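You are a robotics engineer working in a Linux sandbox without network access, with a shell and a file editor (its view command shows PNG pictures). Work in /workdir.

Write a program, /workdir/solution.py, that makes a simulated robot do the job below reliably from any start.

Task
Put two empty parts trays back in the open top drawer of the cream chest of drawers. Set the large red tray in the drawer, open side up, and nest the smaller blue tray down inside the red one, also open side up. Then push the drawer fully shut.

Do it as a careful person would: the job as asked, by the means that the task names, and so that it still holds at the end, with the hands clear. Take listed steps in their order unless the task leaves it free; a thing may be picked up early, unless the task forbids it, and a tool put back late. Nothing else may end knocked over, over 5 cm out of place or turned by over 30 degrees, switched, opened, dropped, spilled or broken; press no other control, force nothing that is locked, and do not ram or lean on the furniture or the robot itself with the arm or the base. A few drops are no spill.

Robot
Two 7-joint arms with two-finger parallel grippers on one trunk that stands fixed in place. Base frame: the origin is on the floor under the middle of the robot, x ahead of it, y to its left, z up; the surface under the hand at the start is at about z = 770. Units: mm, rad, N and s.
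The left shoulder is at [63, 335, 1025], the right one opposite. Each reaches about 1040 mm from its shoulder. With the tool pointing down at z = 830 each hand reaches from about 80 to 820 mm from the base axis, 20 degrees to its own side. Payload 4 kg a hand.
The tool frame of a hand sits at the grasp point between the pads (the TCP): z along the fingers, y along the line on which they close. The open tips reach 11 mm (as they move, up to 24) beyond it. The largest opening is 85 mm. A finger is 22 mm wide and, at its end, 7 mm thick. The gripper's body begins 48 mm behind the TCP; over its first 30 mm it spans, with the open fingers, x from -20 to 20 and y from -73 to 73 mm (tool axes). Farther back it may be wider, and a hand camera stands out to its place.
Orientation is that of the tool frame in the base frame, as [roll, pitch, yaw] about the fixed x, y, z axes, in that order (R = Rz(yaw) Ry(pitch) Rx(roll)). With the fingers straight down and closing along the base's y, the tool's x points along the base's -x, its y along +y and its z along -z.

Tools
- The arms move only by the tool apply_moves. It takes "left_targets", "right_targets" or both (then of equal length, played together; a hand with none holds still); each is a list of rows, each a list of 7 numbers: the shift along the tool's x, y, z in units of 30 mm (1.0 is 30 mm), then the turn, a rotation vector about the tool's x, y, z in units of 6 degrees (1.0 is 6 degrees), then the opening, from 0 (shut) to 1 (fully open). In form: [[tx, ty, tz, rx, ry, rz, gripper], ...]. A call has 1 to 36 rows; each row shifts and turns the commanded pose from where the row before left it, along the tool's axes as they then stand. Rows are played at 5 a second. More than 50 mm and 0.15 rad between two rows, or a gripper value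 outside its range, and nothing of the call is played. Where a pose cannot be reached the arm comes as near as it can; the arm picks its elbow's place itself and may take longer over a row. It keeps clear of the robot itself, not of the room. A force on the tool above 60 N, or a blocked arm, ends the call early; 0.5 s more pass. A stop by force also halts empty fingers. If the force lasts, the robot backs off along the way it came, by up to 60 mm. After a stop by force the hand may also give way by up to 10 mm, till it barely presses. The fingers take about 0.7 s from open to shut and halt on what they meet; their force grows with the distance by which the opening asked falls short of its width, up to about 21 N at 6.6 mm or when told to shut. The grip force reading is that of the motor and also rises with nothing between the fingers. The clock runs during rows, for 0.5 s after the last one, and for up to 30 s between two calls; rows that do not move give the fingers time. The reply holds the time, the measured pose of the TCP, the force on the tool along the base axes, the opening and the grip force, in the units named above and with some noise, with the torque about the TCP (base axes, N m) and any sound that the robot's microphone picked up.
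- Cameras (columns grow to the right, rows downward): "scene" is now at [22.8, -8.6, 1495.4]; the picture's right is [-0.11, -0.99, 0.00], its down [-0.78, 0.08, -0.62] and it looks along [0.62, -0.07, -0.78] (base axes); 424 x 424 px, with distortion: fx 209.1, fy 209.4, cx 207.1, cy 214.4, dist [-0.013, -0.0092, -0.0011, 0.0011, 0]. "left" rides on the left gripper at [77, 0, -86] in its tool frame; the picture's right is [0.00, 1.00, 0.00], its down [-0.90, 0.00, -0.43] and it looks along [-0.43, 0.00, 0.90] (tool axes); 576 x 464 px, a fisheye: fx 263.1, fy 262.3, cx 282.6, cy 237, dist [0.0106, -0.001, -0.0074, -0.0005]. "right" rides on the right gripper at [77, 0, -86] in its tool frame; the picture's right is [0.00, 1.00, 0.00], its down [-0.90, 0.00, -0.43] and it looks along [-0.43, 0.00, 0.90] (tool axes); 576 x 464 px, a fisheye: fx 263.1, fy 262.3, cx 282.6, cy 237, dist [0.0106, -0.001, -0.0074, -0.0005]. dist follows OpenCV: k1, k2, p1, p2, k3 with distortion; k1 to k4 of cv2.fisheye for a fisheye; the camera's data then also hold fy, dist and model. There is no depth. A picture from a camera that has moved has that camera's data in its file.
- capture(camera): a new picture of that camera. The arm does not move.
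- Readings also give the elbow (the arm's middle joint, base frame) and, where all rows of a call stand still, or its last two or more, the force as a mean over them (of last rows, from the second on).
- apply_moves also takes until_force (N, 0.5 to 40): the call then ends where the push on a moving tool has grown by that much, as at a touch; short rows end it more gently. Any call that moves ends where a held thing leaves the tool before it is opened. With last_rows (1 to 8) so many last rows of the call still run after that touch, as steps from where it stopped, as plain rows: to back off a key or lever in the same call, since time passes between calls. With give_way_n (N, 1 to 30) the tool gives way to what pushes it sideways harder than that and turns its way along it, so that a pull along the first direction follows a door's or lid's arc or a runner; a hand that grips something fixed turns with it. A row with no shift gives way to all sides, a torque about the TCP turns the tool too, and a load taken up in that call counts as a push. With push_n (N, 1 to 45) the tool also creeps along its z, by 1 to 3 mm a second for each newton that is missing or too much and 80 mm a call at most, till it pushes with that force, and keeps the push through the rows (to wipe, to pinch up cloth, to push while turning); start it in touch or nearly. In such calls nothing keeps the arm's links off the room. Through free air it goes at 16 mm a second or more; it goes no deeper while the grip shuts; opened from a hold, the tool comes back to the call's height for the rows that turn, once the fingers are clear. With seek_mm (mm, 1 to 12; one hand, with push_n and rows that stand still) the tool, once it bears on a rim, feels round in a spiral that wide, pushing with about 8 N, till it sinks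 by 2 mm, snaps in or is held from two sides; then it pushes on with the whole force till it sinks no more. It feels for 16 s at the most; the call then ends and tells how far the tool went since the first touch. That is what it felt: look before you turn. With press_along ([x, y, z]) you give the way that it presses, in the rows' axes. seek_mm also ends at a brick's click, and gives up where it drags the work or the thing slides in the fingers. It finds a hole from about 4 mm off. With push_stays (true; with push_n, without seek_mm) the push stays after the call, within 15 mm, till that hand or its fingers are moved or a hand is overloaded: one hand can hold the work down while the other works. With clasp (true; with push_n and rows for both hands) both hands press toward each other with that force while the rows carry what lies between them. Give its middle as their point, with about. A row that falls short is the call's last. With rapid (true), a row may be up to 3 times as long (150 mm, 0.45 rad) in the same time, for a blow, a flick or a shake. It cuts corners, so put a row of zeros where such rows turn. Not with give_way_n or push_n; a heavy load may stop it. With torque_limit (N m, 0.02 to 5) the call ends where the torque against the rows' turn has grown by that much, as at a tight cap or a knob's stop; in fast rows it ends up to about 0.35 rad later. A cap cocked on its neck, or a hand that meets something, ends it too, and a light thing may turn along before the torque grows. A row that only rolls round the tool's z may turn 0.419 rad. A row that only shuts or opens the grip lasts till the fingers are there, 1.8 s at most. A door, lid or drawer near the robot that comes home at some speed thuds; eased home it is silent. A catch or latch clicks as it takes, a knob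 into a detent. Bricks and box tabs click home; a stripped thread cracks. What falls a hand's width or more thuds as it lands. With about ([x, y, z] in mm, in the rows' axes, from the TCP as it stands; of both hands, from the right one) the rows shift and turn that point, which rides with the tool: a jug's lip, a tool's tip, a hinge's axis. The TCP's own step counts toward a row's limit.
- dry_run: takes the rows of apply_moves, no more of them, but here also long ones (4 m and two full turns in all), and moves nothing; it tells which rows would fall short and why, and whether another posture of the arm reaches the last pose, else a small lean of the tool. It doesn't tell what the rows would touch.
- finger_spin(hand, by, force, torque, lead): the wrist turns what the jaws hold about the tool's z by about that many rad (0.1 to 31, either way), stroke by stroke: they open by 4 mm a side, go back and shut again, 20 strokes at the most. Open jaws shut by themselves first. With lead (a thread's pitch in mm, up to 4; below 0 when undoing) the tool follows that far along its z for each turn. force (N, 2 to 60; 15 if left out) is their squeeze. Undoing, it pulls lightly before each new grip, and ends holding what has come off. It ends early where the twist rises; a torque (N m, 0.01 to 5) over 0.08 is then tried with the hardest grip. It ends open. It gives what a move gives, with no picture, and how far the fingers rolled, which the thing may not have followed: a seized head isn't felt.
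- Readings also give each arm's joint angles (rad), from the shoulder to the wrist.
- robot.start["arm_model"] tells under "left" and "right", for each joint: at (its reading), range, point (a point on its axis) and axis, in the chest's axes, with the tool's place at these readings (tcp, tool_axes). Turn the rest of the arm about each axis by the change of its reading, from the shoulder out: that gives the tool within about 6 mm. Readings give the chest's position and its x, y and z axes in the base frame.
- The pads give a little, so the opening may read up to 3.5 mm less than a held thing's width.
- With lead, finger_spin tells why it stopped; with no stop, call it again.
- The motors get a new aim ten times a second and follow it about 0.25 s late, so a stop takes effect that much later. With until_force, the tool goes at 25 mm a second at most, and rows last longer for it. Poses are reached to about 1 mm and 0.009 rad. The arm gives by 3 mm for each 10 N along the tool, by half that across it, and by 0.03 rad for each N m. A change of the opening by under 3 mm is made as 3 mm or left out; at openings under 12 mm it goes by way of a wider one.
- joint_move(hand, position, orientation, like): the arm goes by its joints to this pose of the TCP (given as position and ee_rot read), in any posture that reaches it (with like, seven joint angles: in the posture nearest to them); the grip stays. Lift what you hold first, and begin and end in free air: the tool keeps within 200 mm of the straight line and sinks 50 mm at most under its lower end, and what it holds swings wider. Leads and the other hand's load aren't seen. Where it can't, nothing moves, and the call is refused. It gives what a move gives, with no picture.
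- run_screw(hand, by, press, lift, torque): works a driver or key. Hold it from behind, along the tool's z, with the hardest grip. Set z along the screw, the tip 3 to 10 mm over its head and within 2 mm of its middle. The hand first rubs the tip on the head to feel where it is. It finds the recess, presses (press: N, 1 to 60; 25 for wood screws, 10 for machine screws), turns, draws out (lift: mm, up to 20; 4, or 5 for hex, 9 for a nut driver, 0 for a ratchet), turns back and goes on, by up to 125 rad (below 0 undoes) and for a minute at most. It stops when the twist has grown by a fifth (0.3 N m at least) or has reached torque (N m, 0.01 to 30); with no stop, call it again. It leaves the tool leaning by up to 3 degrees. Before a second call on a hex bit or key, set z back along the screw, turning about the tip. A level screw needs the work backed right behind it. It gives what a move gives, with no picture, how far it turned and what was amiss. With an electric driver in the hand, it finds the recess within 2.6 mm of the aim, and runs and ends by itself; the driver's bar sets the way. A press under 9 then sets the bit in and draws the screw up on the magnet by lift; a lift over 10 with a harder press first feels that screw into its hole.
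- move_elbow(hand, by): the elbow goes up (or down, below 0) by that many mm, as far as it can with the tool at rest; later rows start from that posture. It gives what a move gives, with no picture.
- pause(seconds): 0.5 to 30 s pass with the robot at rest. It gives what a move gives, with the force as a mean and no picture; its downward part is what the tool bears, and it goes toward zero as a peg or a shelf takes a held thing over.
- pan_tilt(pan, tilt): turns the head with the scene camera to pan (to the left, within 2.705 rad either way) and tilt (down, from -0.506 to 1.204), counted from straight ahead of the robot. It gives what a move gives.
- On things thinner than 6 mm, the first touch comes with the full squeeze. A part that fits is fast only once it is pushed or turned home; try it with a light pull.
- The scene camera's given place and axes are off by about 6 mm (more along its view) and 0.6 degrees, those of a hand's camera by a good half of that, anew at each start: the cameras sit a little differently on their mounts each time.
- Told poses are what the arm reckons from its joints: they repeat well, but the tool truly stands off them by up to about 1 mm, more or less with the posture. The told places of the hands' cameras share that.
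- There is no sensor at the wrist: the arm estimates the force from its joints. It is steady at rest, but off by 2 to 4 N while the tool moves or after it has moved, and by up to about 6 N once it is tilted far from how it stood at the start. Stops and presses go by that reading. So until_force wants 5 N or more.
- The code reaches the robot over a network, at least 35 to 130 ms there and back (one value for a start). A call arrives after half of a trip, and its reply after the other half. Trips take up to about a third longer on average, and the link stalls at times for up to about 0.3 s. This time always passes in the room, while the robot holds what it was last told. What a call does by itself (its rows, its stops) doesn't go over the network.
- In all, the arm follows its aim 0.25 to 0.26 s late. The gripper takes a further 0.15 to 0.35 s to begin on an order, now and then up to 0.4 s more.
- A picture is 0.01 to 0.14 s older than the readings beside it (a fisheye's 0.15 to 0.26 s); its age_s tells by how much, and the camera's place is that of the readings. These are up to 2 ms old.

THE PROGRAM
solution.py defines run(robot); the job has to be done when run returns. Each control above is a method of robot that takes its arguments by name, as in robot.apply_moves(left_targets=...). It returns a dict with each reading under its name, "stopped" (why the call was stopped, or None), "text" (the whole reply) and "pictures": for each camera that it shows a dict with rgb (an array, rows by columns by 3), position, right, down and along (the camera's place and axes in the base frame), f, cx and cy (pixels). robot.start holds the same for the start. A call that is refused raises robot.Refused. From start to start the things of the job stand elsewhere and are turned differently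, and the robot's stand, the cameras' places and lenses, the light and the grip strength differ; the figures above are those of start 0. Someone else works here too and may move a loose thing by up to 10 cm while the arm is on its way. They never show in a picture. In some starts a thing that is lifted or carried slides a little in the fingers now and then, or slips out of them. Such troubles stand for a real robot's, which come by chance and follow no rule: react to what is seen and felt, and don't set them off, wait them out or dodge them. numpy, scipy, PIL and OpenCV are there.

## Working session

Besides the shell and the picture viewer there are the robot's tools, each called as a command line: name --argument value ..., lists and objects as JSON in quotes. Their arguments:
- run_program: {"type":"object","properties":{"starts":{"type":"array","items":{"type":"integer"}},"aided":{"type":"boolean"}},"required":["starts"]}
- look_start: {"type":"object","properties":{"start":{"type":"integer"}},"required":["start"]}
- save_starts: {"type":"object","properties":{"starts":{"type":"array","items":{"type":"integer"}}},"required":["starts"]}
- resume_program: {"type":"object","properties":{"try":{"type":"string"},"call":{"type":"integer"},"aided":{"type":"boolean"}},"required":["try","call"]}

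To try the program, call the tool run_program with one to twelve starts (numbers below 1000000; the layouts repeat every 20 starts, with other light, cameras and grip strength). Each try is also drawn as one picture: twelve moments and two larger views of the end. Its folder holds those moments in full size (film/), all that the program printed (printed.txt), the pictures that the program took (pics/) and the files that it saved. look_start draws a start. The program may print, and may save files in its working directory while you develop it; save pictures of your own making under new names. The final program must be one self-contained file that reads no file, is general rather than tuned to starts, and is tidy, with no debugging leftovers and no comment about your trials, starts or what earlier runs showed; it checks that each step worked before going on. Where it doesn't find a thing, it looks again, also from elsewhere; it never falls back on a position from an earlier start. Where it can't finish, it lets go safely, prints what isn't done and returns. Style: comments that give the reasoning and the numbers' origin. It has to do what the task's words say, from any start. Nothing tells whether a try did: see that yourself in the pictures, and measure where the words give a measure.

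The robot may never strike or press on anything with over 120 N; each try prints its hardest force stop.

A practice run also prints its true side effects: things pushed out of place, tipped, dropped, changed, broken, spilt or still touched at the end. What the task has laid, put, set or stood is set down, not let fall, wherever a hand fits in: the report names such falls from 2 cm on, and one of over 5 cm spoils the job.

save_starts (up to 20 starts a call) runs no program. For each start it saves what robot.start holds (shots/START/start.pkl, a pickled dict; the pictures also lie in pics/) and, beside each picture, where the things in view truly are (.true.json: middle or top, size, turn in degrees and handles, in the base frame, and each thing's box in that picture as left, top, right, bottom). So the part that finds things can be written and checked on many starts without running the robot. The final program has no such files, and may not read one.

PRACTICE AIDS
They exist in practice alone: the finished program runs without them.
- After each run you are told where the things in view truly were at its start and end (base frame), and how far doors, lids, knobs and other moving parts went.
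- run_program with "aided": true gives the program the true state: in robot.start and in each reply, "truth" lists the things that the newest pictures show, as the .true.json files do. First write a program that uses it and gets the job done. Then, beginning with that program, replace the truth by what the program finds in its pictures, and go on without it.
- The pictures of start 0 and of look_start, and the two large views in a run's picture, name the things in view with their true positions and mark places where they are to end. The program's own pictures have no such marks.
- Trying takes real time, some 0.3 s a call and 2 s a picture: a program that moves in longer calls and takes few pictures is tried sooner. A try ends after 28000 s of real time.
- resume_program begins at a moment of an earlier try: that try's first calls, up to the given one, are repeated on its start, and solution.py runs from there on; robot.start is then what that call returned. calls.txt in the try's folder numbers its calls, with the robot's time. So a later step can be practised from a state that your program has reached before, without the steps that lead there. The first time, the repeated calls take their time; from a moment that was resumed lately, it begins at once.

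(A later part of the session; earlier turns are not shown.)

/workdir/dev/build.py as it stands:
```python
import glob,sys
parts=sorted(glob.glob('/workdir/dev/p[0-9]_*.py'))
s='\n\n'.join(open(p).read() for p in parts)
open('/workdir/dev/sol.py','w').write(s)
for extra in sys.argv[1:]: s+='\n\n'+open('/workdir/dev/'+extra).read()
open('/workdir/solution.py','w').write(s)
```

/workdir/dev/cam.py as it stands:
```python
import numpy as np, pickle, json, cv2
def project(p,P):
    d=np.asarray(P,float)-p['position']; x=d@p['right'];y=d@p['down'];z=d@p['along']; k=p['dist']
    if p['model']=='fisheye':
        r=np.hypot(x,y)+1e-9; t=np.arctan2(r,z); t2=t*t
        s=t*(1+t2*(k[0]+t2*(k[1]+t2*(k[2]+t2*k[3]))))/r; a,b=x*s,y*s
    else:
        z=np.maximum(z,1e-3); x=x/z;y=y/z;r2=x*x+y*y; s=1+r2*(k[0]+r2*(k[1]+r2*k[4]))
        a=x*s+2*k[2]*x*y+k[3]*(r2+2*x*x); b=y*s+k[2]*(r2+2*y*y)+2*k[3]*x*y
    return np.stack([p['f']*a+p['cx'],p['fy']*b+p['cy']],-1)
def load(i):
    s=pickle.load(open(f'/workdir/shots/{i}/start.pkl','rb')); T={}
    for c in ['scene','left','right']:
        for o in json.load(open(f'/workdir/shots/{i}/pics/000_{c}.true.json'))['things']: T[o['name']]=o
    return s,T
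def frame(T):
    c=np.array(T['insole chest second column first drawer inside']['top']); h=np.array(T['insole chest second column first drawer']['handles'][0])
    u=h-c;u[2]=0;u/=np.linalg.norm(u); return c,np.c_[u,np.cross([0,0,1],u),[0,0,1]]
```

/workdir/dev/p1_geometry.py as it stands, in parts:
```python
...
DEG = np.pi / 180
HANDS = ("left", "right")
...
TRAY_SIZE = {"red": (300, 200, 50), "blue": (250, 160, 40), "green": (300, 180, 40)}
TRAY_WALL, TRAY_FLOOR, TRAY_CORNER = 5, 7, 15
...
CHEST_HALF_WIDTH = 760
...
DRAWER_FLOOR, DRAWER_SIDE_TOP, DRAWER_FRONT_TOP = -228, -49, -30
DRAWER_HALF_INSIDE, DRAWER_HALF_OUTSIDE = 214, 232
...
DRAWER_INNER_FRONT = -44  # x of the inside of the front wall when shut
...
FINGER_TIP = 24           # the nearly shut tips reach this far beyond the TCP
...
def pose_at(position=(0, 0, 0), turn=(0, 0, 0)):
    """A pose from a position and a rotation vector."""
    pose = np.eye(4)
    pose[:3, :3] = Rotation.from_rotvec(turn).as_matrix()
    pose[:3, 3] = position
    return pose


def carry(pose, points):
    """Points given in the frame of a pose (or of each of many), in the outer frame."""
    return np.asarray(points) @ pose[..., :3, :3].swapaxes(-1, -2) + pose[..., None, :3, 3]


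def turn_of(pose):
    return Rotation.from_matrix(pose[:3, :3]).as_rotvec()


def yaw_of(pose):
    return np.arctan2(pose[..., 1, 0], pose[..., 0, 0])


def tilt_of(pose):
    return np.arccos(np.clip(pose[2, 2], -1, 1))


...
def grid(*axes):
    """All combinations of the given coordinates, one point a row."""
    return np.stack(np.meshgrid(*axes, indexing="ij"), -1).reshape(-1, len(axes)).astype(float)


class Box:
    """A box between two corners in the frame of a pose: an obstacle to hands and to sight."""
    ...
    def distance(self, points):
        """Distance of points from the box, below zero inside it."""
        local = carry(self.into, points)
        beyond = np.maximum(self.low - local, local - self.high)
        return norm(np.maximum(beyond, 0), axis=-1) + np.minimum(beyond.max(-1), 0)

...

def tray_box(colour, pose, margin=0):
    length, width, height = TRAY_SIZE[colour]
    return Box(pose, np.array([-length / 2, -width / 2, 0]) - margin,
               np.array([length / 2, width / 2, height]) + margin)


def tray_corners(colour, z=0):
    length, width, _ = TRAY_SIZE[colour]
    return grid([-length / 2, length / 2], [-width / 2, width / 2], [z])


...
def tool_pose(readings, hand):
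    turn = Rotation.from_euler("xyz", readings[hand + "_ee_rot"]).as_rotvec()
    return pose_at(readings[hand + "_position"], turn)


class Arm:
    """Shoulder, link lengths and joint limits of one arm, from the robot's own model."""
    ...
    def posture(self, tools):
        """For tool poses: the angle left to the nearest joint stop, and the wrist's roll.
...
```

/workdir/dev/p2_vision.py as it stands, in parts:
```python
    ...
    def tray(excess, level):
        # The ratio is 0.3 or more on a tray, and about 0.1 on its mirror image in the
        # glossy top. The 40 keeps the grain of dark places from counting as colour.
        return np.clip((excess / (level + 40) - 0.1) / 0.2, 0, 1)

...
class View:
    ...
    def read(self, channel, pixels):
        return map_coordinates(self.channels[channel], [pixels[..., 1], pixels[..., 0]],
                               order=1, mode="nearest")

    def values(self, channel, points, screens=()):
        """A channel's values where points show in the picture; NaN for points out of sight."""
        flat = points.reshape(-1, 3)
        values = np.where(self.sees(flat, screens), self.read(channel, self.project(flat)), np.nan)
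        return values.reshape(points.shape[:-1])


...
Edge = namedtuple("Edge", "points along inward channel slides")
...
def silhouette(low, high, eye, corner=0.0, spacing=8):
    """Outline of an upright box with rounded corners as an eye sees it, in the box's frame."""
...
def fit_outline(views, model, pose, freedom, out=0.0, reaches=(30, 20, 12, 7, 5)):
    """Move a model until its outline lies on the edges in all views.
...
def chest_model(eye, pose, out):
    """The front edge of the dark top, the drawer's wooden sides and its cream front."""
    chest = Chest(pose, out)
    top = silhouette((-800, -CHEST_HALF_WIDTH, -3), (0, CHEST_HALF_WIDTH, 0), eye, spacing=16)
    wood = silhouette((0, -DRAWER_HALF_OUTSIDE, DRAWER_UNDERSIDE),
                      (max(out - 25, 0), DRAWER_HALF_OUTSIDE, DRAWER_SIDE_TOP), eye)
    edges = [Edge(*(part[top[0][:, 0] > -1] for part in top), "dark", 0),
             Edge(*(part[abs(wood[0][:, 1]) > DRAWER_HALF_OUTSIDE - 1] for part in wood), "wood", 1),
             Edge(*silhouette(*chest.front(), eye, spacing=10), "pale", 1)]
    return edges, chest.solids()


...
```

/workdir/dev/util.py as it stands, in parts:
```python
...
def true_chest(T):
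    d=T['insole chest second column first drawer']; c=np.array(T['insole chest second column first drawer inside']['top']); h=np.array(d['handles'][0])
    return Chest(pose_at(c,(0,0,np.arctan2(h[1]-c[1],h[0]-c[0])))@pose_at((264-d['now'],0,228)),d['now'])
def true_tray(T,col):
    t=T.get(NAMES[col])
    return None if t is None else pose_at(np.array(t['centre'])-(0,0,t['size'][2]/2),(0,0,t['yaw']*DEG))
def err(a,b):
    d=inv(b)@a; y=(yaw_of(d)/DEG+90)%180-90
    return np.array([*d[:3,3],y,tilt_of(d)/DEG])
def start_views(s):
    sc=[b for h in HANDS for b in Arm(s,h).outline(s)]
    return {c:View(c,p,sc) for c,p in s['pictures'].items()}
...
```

```bash
cd /workdir; python3 - <<'EOF'
p='dev/p1_geometry.py'; s=open(p).read()
a=s.index("def tray_box"); b=s.index("def tray_corners")
s=s[:a]+'''def tray_solids(colour, pose):
    """A tray's floor and four walls as boxes."""
    x, y, z = np.multiply(TRAY_SIZE[colour], (0.5, 0.5, 1))
    solids = [Box(pose, (-x, -y, 0), (x, y, TRAY_FLOOR))]
    for side in (-1, 1):
        solids += [Box(pose, (side * (x - TRAY_WALL), -y, 0), (side * x, y, z)),
                   Box(pose, (-x, side * (y - TRAY_WALL), 0), (x, side * y, z))]
    return solids


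'''+s[b:]
open(p,'w').write(s)
p='dev/p2_vision.py'; s=open(p).read()
s=s.replace("(-800, -CHEST_HALF_WIDTH, -3)","(-800, -CHEST_HALF_WIDTH, -1)")
s+='''

# How far a tray may be off in x, y, z and the three turns: lying flat on a known surface,
# held by a wall, and lying anyhow.
FLAT = (60, 60, 3, 0.2 * DEG, 0.2 * DEG, 20 * DEG, 1)
HELD = (20, 20, 10, 6 * DEG, 6 * DEG, 3 * DEG, 1)
LOOSE = (60, 60, 50, 25 * DEG, 25 * DEG, 25 * DEG, 1)
WELL_SEEN = 0.8  # support from which a fit is believed


def fit_tray(views, colour, pose, freedom, screens, reaches=(30, 20, 12, 7, 5)):
    half = np.multiply(TRAY_SIZE[colour], (0.5, 0.5, 1))

    def model(eye, *_):
        return [Edge(*silhouette(half * (-1, -1, 0), half, eye, TRAY_CORNER), colour, 0)], screens

    return fit_outline(views, model, pose, freedom, reaches=reaches)


def search_tray(views, colour, chest, screens):
    """Rough poses at which a tray may lie on the chest or in the drawer, likeliest first."""
    length, width, height = TRAY_SIZE[colour]
    cell, found = 10, []
    around = np.arange(-190, 191, cell)
    for level, xs, ys in [(0, np.arange(-700, 150, cell), np.arange(-800, 801, cell)),
                          (DRAWER_FLOOR, np.arange(-200, chest.out, cell), np.arange(-220, 221, cell))]:
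        # A cell is under the tray only if its foot and its top show the colour in every view.
        shown = np.fmin.reduce([view.values(colour, carry(chest.pose, grid(xs, ys, [level + z])), screens)
                                for view in views for z in (5, height - 5)])
        evidence = np.nan_to_num(2 * shown - 1).reshape(len(xs), len(ys))
        best = (0.15, None)  # the least share of a tray that has to show
        for yaw in np.arange(0, 180, 5) * DEG:
            local = carry(pose_at(turn=(0, 0, -yaw)), grid(around, around, [0]))
            shape = (abs(local) < (length / 2, width / 2, 1)).all(1).reshape(len(around), -1)
            cover = cv2.filter2D(evidence, -1, shape / shape.sum(), borderType=cv2.BORDER_CONSTANT)
            i, j = np.unravel_index(cover.argmax(), cover.shape)
            if cover[i, j] > best[0]:
                best = (cover[i, j], chest.pose @ pose_at((xs[i], ys[j], level), (0, 0, yaw)))
        if best[1] is not None:
            found.append(best)
    return [pose for _, pose in sorted(found, key=lambda item: -item[0])]


def find_tray(views, colour, chest, screens, last=None):
    """The Fit of a tray that is not held, or None. last is where it was seen before."""
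    def placed(fit):
        return fit.support if max(fit.spread[:2]) < 20 else 0

    if last is not None:
        fit = fit_tray(views, colour, last, FLAT if tilt_of(last) < 2 * DEG else LOOSE, screens)
        if placed(fit) > WELL_SEEN:
            return fit
    rough = search_tray(views, colour, chest, screens)
    fits = []
    for pose in rough:
        fits.append(fit_tray(views, colour, pose, FLAT, screens))
        if placed(fits[-1]) > WELL_SEEN:
            return fits[-1]
    for pose, turn in product(rough, [(0, 0, 0), (0.3, 0, 0), (-0.3, 0, 0), (0, 0.3, 0), (0, -0.3, 0)]):
        fits.append(fit_tray(views, colour, pose @ pose_at((0, 0, 25), turn), LOOSE, screens,
                             (50, 40, 30, 20, 12, 7, 5)))
    best = max(fits, key=placed, default=None)
    return best if best and placed(best) > 0.7 else None
'''
open(p,'w').write(s)
EOF
cat > dev/t5.py <<'EOF'
from util import *
for i in range(20):
    s,T=load(i); V=start_views(s); tc=true_chest(T); o=[]
    for col in ('red','blue'):
        for vs in ([V['scene']],list(V.values())):
            t=time.time(); f=find_tray(vs,col,tc,tc.solids()); t=time.time()-t
            o.append('None %.1fs'%t if f is None else '%s %.2f %.1fs'%(err(f.pose,true_tray(T,col)).round().astype(int),f.support,t))
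    print(i,' | '.join(o))
EOF
python3 dev/build.py; python3 dev/t5.py
```

```text
0 [ 9 -5  6 -1  1] 1.00 0.4s | [ 8 -3  9 -1  1] 1.00 0.9s | None 0.2s | None 0.3s
1 [-3 -1 10 -5  4] 1.00 0.4s | [-3 -4  0  1  0] 0.96 0.4s | None 0.4s | None 0.7s
2 [-9 -4  0  2  0] 0.85 0.2s | [-9 -4  0  2  0] 0.85 0.4s | None 0.3s | None 0.7s
3 None 0.4s | None 0.7s | [-4  2  2  0  0] 1.00 0.2s | [2 2 2 0 0] 0.96 0.4s
4 [ 6 -5  0  1  0] 1.00 0.2s | [ 8 -4  0  1  0] 0.96 0.4s | [13 12  7 -1  1] 0.94 0.4s | [12  1  1  1  0] 0.95 0.4s
5 [-12 -19   0   1   0] 1.00 0.2s | [-12 -19   0   1   0] 1.00 0.4s | [-9  6  6  0  4] 1.00 0.5s | None 0.8s
6 [-7  8  0 -1  0] 1.00 0.2s | [-7  8  0 -1  0] 1.00 0.4s | [ 5 -5  1 -1  0] 1.00 0.2s | [ 1  2  2 -1  0] 1.00 0.4s
7 None 0.4s | [12 -1  8 -1  2] 1.00 0.8s | [ 6 -7  1  1  0] 1.00 0.2s | [ 0 -7  1  1  0] 0.99 0.4s
8 [ 1 12  1  0  0] 1.00 0.2s | [ 1 12  1  0  0] 1.00 0.4s | None 0.4s | None 0.7s
9 None 0.4s | None 0.8s | [ 8  3  6 -1  1] 1.00 0.4s | [ 9  0  1 -1  0] 1.00 0.4s
10 [-16  -8   1   0   0] 1.00 0.2s | [-16  -8   1   0   0] 1.00 0.4s | None 0.4s | None 0.7s
11 [ -5 -16  -1   0   0] 1.00 0.2s | [ -2 -10  -1   0   0] 1.00 0.4s | [16  1  0 -1  0] 1.00 0.2s | [16  1  0 -1  0] 1.00 0.4s
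12 [6 4 1 0 0] 1.00 0.2s | [6 4 1 0 0] 1.00 0.4s | [  5 -16   0   0   0] 1.00 0.2s | [-3 -3  0  0  0] 0.98 0.4s
13 [-4 -7  0 -1  0] 1.00 0.2s | [-4 -7  0 -1  0] 1.00 0.4s | None 0.2s | None 0.3s
14 [-6  3  0  0  0] 1.00 0.2s | [-6  3  0  0  0] 1.00 0.4s | None 0.4s | None 0.7s
15 [-3  5 -1  2  0] 1.00 0.2s | [-3  5 -1  2  0] 1.00 0.4s | [-14  13  -1  -2   0] 0.98 0.2s | None 0.9s
16 [  4 -15   1   0   0] 1.00 0.2s | [  3 -13   1   0   0] 1.00 0.4s | None 0.4s | None 0.8s
17 [0 9 5 1 1] 0.89 0.4s | [-5 10  3  0  1] 0.99 0.7s | None 0.4s | None 0.7s
18 None 0.4s | None 0.7s | [-7  2  0 -1  0] 1.00 0.2s | [-5 -3  0 -1  0] 1.00 0.4s
19 [-14 -15   0   1   0] 1.00 0.2s | [-14 -15   0   1   0] 1.00 0.4s | [-5 -2  0  1  0] 1.00 0.2s | [-1  1 -1  1  0] 1.00 0.4s
```

```bash
cd /workdir; cat > dev/p3_plan.py <<'EOF'
# ---------------------------------------------------------------------------- planning

TIP_OVER_FLOOR = 4   # gap between the inner finger and the tray's floor in a grip
CARRY_HEIGHT = 68    # of a tray's underside over the chest: clears the 50 mm of the red tray
HOVER_HEIGHT = 70    # of the hand over its grip: the tips are then 30 mm above the rim
LEAST_SLACK = 0.05   # to a joint's stop
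ROLL_RESERVE = 0.35  # the wrist's roll shifts about this much with the elbow's place

# A way to hold a tray: the tool's pose in the tray's frame, the wall (quarter turns from +x,
# so even for the short ones), and how much worse it is than an upright grip at the middle.
Grip = namedtuple("Grip", "pose wall cost")

# One move of a tray; final says whether the target is its place in the drawer.
Move = namedtuple("Move", "arm grip opening target final")


def between(a, b, share):
    """The pose that lies a share of the way from a to b."""
    pose = a @ pose_at(turn=share * turn_of(inv(a) @ b))
    pose[:3, 3] += share * (b[:3, 3] - a[:3, 3])
    return pose


def through(*poses, count=8):
    """Evenly spaced poses on the straight legs from each pose to the next."""
    return np.array([poses[0]] + [between(a, b, (i + 1) / count)
                                  for a, b in zip(poses, poses[1:]) for i in range(count)])


def shifted(pose, shift):
    pose = pose.copy()
    pose[..., :3, 3] += shift
    return pose


def hand_points(opening):
    """Points on the hand's hull in the tool's frame, measured from its side views."""
    pad = opening / 2
    ring = [(np.cos(a), np.sin(a)) for a in np.arange(8) * np.pi / 4]
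    half = np.vstack([grid([-11, 11], [pad, pad + 7], [FINGER_TIP, 12, 0, -10]),  # fingers
                      grid([-18, 18], [pad + 25], [-18]),                         # their links
                      grid([-18, 18], [pad * 0.6 + 45], [-40]),
                      grid([-20, 20], [pad / 4 + 64], [-60]),                     # knuckles
                      grid([-20, 20], [0], [-48]),                                # palm
                      [(70, 14, -90), (90, 14, -80), (99, 14, -100)],             # camera
                      grid([42, 70], [45], [-140, -162])])                        # housing
    wrist = [(radius * c, radius * s, -back) for c, s in ring
             for radius, back in ((39, 100), (39, 140), (39, 170), (39, 200), (42, 240), (48, 310))]
    return np.vstack([half, half * (1, -1, 1), wrist])


def clearance(poses, points, solids):
    """For each pose, the least distance between the points that ride on it and the solids."""
    placed = carry(poses, points)
    return np.min([box.distance(placed).min(-1) for box in solids], axis=0)


def grips_on(colour):
    """Pinches on each wall. The hand may lean within the wall's plane, which keeps the pads
    flat on it and lengthens the reach; toward the hand's camera there is less room for it."""
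    size = TRAY_SIZE[colour]
    grips = []
    for wall, flip, lean, aside in product(range(4), (0, np.pi), (-20, -10, 0, 10, 20, 30, 40, 50),
                                           (0, -0.12, 0.12, -0.28, 0.28)):
        aside *= size[1 - wall % 2]
        tip = FINGER_TIP * np.cos(lean * DEG) + 11 * abs(np.sin(lean * DEG))
        place = ((size[wall % 2] - TRAY_WALL) / 2, aside, TRAY_FLOOR + TIP_OVER_FLOOR + tip)
        pose = (pose_at(turn=(0, 0, wall * np.pi / 2)) @ pose_at(place, (0, 0, np.pi / 2 + flip))
                @ pose_at(turn=(np.pi, 0, 0)) @ pose_at(turn=(0, lean * DEG, 0)))
        grips.append(Grip(pose, wall, (lean / 30)**2 + (aside / 30)**2))
    return grips


def approach(tool, tray):
    """Two poses over a grip: where the tips clear the rim, and the hover pose behind that.

    The hover pose lies back along the fingers, which takes no more reach than the grip.
    """
    up = tray[..., :3, 2]
    near = shifted(tool, 20 * up)
    back = -tool[..., :3, 2]
    return near, shifted(near, back * (HOVER_HEIGHT - 20) / (back * up).sum(-1, keepdims=True))


def strain(arm, tools):
    """A cost that grows toward the joints' stops, and is infinite beyond them."""
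    slack, roll = arm.posture(tools)
    slack = np.minimum(slack, arm.limit[6] - ROLL_RESERVE - abs(roll))
    return np.where(slack > LEAST_SLACK, (np.maximum(0.3 - slack, 0) / 0.15)**2, np.inf)


def can_follow(arm, tools):
    """Whether the arm can go along these poses without a joint running into its stop."""
    slack, roll = arm.posture(tools)
    return slack.min() > 0 and abs(np.unwrap(roll)).max() < arm.limit[6] - ROLL_RESERVE


def crowding(room, least):
    """A cost for less than 25 mm of room, infinite under the least room."""
    return np.where(room > least, (np.maximum(25 - room, 0) / 12)**2, np.inf)


class Planner:
    """Chooses hand, grip and way for one tray, given the chest and the other trays."""

    def __init__(self, arms, chest, trays, colour):
        self.arms, self.chest, self.colour = arms, chest, colour
        self.others = {other: pose for other, pose in trays.items() if other != colour}
        self.furniture = chest.solids()
        self.neighbours = [box for item in self.others.items() for box in tray_solids(*item)]
        self.corners = tray_corners(colour)

    def in_chest(self, poses):
        return inv(self.chest.pose) @ poses

    def fits_opening(self, tray, margin):
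        """Whether a tray at this pose can go straight down into the drawer."""
        x, y, _ = carry(self.in_chest(tray), self.corners).T
        return min(x.min(), self.chest.out + DRAWER_INNER_FRONT - x.max(),
                   DRAWER_HALF_INSIDE - abs(y).max()) > margin

    def places(self, wall):
        """Where the tray may end up when held by this short wall: that end left or right."""
        away = 1 if wall else -1
        if self.colour == "red":
            # Mid-drawer there are 64 mm beside the tray, just what the knuckles take.
            middle = (self.chest.out + DRAWER_INNER_FRONT) / 2
            base, shift = self.chest.pose @ pose_at((middle, 0, DRAWER_FLOOR)), 20
        else:
            # Of the 40 mm of play in the red tray, the outer finger needs a part.
            base, shift = self.others["red"] @ pose_at((0, 0, TRAY_FLOOR)), 5
        places = [base @ pose_at(turn=(0, 0, yaw)) @ pose_at((away * shift, 0, 0)) for yaw in (0, np.pi)]
        return [place for place in places if self.fits_opening(place, 8)]

    def room_cost(self, tools, opening):
        """The fingers may come close to things, the rest of the hand should not."""
        points = hand_points(opening)
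        fingers = points[:, 2] > -20
        solids = self.furniture + self.neighbours
        return np.where(clearance(tools, points[fingers], solids) > 2,
                        crowding(clearance(tools, points[~fingers], solids), 7), np.inf)

    def place_cost(self, arm, tool):
        cost = strain(arm, tool)
        return cost + self.room_cost(tool, 12) if np.isfinite(cost) else np.inf

    def way(self, arm, hold, start, target):
        """Tool poses that carry the tray from start to above the target, or None.

        The tray stays over the chest or the drawer as far as the arm can manage, so that it
        does not end on the floor if it slips.
        """
        height = self.chest.pose[2, 3] + CARRY_HEIGHT
        end = shifted(target, (0, 0, height - target[2, 3]))
        start = shifted(start, (0, 0, max(height - start[2, 3], 0)))
        # Crates stand at the back of the chest: swing no deeper than trays lie anyway.
        deepest = min(carry(self.in_chest(start), self.corners)[:, 0].min() - 25, -450)
        local_start, local_end = self.in_chest(start), self.in_chest(end)
        routes = [[start, end]]
        if local_start[0, 3] < 0 < local_end[0, 3]:
            behind = [shifted(end, (x - local_end[0, 3]) * self.chest.pose[:3, 0]) for x in (-110, -60, -10, 40)]
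            routes = [[start, via, end] for via in behind] + routes
        for route in routes:
            # Turning about the tray's middle sweeps least; about the grip it needs less reach.
            for tools in (through(*route) @ hold, through(*(pose @ hold for pose in route))):
                depth = carry(self.in_chest(tools @ inv(hold)), self.corners)[..., 0]
                if can_follow(arm, tools) and depth.min() > deepest and depth.max() < self.chest.out:
                    return tools
        return None

    def picks(self, tray):
        """(cost, arm, grip, opening) for each way to take the tray from where it lies."""
        grips = grips_on(self.colour)
        tools = tray @ np.array([grip.pose for grip in grips])
        stages = np.array([tools, *approach(tools, tray)])
        picks = []
        for arm in self.arms:
            costs = strain(arm, stages).max(0)
            usable = np.flatnonzero(np.isfinite(costs))
            # Wide fingers forgive more; narrow ones get into a gap beside another tray.
            for opening, extra in ((44, 0), (18, 3)):
                room = self.room_cost(stages[:, usable], opening).max(0)
                picks += [(costs[i] + grips[i].cost + cost + extra, arm, grips[i], opening)
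                          for i, cost in zip(usable, room) if np.isfinite(cost)]
                usable = usable[~np.isfinite(room)]
        return picks

    def can_carry(self, arm, grip, tray, target):
        lifted = approach(tray @ grip.pose, tray)[1] @ inv(grip.pose)
        return self.way(arm, grip.pose, lifted, target) is not None

    def free_spots(self):
        """Poses on the front part of the chest's top that keep a hand's room to other trays."""
        spots = np.array([pose_at((x, y, 0), (0, 0, yaw * DEG)) for x, y, yaw in
                          grid([-125, -175, -225, -275], np.arange(-560, 561, 40), np.arange(0, 360, 22.5))])
        x, y, _ = np.moveaxis(carry(spots, self.corners), -1, 0)
        spots = self.chest.pose @ spots[(x.max(1) < -20) & (abs(y).max(1) < CHEST_HALF_WIDTH - 30)]
        length, width, _ = TRAY_SIZE[self.colour]
        underside = grid(np.linspace(-0.5, 0.5, 7) * length, np.linspace(-0.5, 0.5, 5) * width, [5])
        return spots[clearance(spots, underside, self.neighbours) > 55] if self.neighbours else spots

    def direct_move(self, tray, picks):
        options = [(cost + self.place_cost(arm, place @ grip.pose) + norm(turn_of(inv(tray) @ place)) / 2,
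                    Move(arm, grip, opening, place, True))
                   for cost, arm, grip, opening in picks if grip.wall % 2 == 0
                   for place in self.places(grip.wall)]
        for cost, move in sorted(options, key=lambda option: option[0]):
            if np.isfinite(cost) and self.can_carry(move.arm, move.grip, tray, move.target):
                return cost, move
        return np.inf, None

    def staged_move(self, tray, picks):
        """The move to a spot on the chest from which the tray can go into the drawer."""
        spots = self.free_spots()
        endings = [(self.place_cost(arm, place @ grip.pose) + grip.cost, arm, grip, place)
                   for grip in grips_on(self.colour) if grip.wall % 2 == 0 and grip.cost < 1.2
                   for arm in self.arms for place in self.places(grip.wall)]
        endings = [ending for ending in endings if np.isfinite(ending[0])]
        if not (len(spots) and endings and picks):
            return np.inf, None

        def leg_costs(cost, arm, grip, other_end):
            tools = spots @ grip.pose
            turn = abs((yaw_of(spots) - yaw_of(other_end) + np.pi) % (2 * np.pi) - np.pi)
            return (cost + strain(arm, np.array([tools, *approach(tools, spots)])).max(0)
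                    + turn / 2 + norm(spots[:, :3, 3] - other_end[:3, 3], axis=1) / 500)

        first = np.array([leg_costs(cost, arm, grip, tray) for cost, arm, grip, _ in picks])
        second = np.array([leg_costs(*ending) for ending in endings])
        total = first.min(0) + second.min(0)
        for i in np.argsort(total)[:min(np.isfinite(total).sum(), 60)]:
            _, arm, grip, opening = picks[first[:, i].argmin()]
            _, last_arm, last_grip, place = endings[second[:, i].argmin()]
            if self.can_carry(arm, grip, tray, spots[i]) and self.can_carry(last_arm, last_grip, spots[i], place):
                return total[i], Move(arm, grip, opening, spots[i], False)
        return np.inf, None

    def next_move(self, tray):
        """The best next Move of the tray, or None. A second grip has to be worth its while."""
        picks = self.picks(tray)
        cost, move = self.direct_move(tray, picks)
        if cost > 6:
            staged_cost, staged = self.staged_move(tray, picks)
            if staged_cost + 3 < cost:
                return staged
        return move
EOF
cat > dev/t6.py <<'EOF'
from util import *
def desc(m,tc):
    if m is None: return 'NONE'
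    l=inv(tc.pose)@m.target; g=m.grip.pose
    return '%s w%d lean%d s%d %s'%(m.arm.hand[0],m.grip.wall,round(np.arcsin(g[2,0])/DEG),g[1-m.grip.wall%2,3],'F%d'%l[1,3] if m.final else 'spot(%d,%d,%d)'%(l[0,3],l[1,3],yaw_of(l)/DEG))
if __name__=='__main__':
  for i in range(20):
    s,T=load(i); tc=true_chest(T); arms=[Arm(s,h) for h in HANDS]; trays={c:true_tray(T,c) for c in ('red','blue')}; o=[]
    for col in ('red','blue'):
        for k in range(3):
            t=time.time(); m=Planner(arms,tc,trays,col).next_move(trays[col]); o.append(col+' '+desc(m,tc)+' %.1fs'%(time.time()-t))
            if m is None: break
            trays[col]=m.target
            if m.final: break
    print(i,' | '.join(o))
EOF
python3 dev/build.py; python3 dev/t6.py
```

```text
0 red NONE 0.1s | blue NONE 0.1s
1 red NONE 0.1s | blue NONE 0.1s
2 red NONE 0.1s | blue NONE 0.1s
3 red NONE 0.1s | blue NONE 0.2s
4 red NONE 0.1s | blue NONE 0.2s
5 red NONE 0.1s | blue NONE 0.1s
6 red NONE 0.1s | blue NONE 0.1s
7 red NONE 0.1s | blue NONE 0.2s
8 red NONE 0.1s | blue NONE 0.1s
9 red NONE 0.1s | blue NONE 0.1s
10 red NONE 0.1s | blue NONE 0.1s
11 red NONE 0.1s | blue NONE 0.1s
12 red NONE 0.1s | blue NONE 0.2s
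13 red NONE 0.1s | blue NONE 0.1s
14 red NONE 0.1s | blue NONE 0.1s
15 red NONE 0.1s | blue NONE 0.2s
16 red NONE 0.1s | blue NONE 0.1s
17 red NONE 0.1s | blue NONE 0.1s
18 red NONE 0.1s | blue NONE 0.1s
19 red NONE 0.1s | blue NONE 0.2s
```

```bash
cd /workdir; cat > dev/t7.py <<'EOF'
from util import *
np.set_printoptions(precision=2)
s,T=load(10); tc=true_chest(T); arms=[Arm(s,h) for h in HANDS]; trays={c:true_tray(T,c) for c in ('red','blue')}
for a in arms: print(a.posture(tool_pose(s,a.hand)),s[a.hand+'_joint angles'],a.upper,a.fore,a.shoulder)
P=Planner(arms,tc,trays,'red'); pk=P.picks(trays['red']); print(len(pk),len(P.places(0)))
g=[g for g in grips_on('red') if g.cost==0][0]; print(g.pose)
for pl in P.places(0):
    t=pl@g.pose; print(strain(arms[1],t),P.room_cost(t,12),[b.distance(carry(t,hand_points(12))).min().round() for b in P.furniture])
EOF
python3 dev/t7.py
```

```text
(np.float64(0.06546064103027116), np.float64(2.4456306682790188)) [0.642, 0.262, -0.063, 0.899, 0.017, 1.977, 2.447] 420.7360930559678 314.4826863278804 [  63.37  334.19 1024.8 ]
(np.float64(0.11247449171833068), np.float64(-2.6952576274285525)) [1.62, -0.131, 0.998, 1.274, 0.115, 1.936, 2.56] 420.83130824595264 314.4406303262987 [  65.43 -329.81 1024.8 ]
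119 0
[[  0.    1.    0.  147.5]
 [  1.   -0.   -0.    0. ]
 [  0.    0.   -1.   35. ]
 [  0.    0.    0.    1. ]]
```

```bash
cd /workdir; sed -i 's/pose_at((middle, 0, DRAWER_FLOOR)), 20/pose_at((middle, 0, DRAWER_FLOOR), (0, 0, np.pi \/ 2)), 20/' dev/p3_plan.py; python3 dev/build.py; python3 dev/t6.py
```

```text
0 red l w0 lean-20 s0 F20 0.2s | blue l w2 lean10 s0 F25 0.1s
1 red r w2 lean10 s-23 F20 0.1s | blue l w2 lean30 s0 spot(-124,-280,-90) 0.5s | blue l w0 lean0 s0 F25 0.2s
2 red r w0 lean20 s0 F20 0.2s | blue l w2 lean0 s0 F25 0.1s
3 red r w0 lean30 s-24 F20 0.1s | blue r w2 lean0 s0 F25 0.2s
4 red r w2 lean0 s0 F20 0.1s | blue l w0 lean0 s0 F25 0.2s
5 red r w0 lean10 s0 F20 0.1s | blue l w2 lean0 s0 F25 0.2s
6 red r w2 lean20 s0 F20 0.1s | blue l w0 lean0 s0 spot(-125,-359,-90) 0.6s | blue r w0 lean10 s0 F25 0.2s
7 red r w0 lean0 s0 F19 0.2s | blue r w2 lean10 s-19 F24 0.3s
8 red r w0 lean20 s0 F20 0.1s | blue l w2 lean30 s0 spot(-124,-160,-90) 0.6s | blue l w0 lean0 s19 F25 0.2s
9 red r w2 lean-20 s0 F20 0.1s | blue l w0 lean0 s0 F25 0.2s
10 red r w0 lean0 s0 F20 0.1s | blue l w0 lean0 s0 F25 0.2s
11 red r w0 lean0 s0 F20 0.1s | blue l w2 lean20 s0 spot(-124,-360,-90) 0.4s | blue l w0 lean10 s0 F25 0.2s
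12 red r w2 lean30 s24 F20 0.0s | blue l w0 lean0 s0 F25 0.2s
13 red r w0 lean-10 s0 F-20 0.2s | blue l w2 lean30 s19 spot(-175,-200,-157) 0.4s | blue r w2 lean-10 s0 F-24 0.2s
14 red l w2 lean30 s24 F20 0.1s | blue l w2 lean10 s0 F25 0.1s
15 red r w0 lean0 s0 F20 0.1s | blue l w0 lean0 s0 F25 0.2s
16 red r w0 lean-10 s0 F20 0.2s | blue l w2 lean-10 s0 F25 0.1s
17 red r w2 lean0 s0 F20 0.1s | blue l w0 lean20 s0 F25 0.1s
18 red r w0 lean30 s-24 F20 0.1s | blue l w2 lean0 s0 F24 0.2s
19 red r w0 lean30 s-24 F20 0.1s | blue r w0 lean10 s0 F25 0.2s
```

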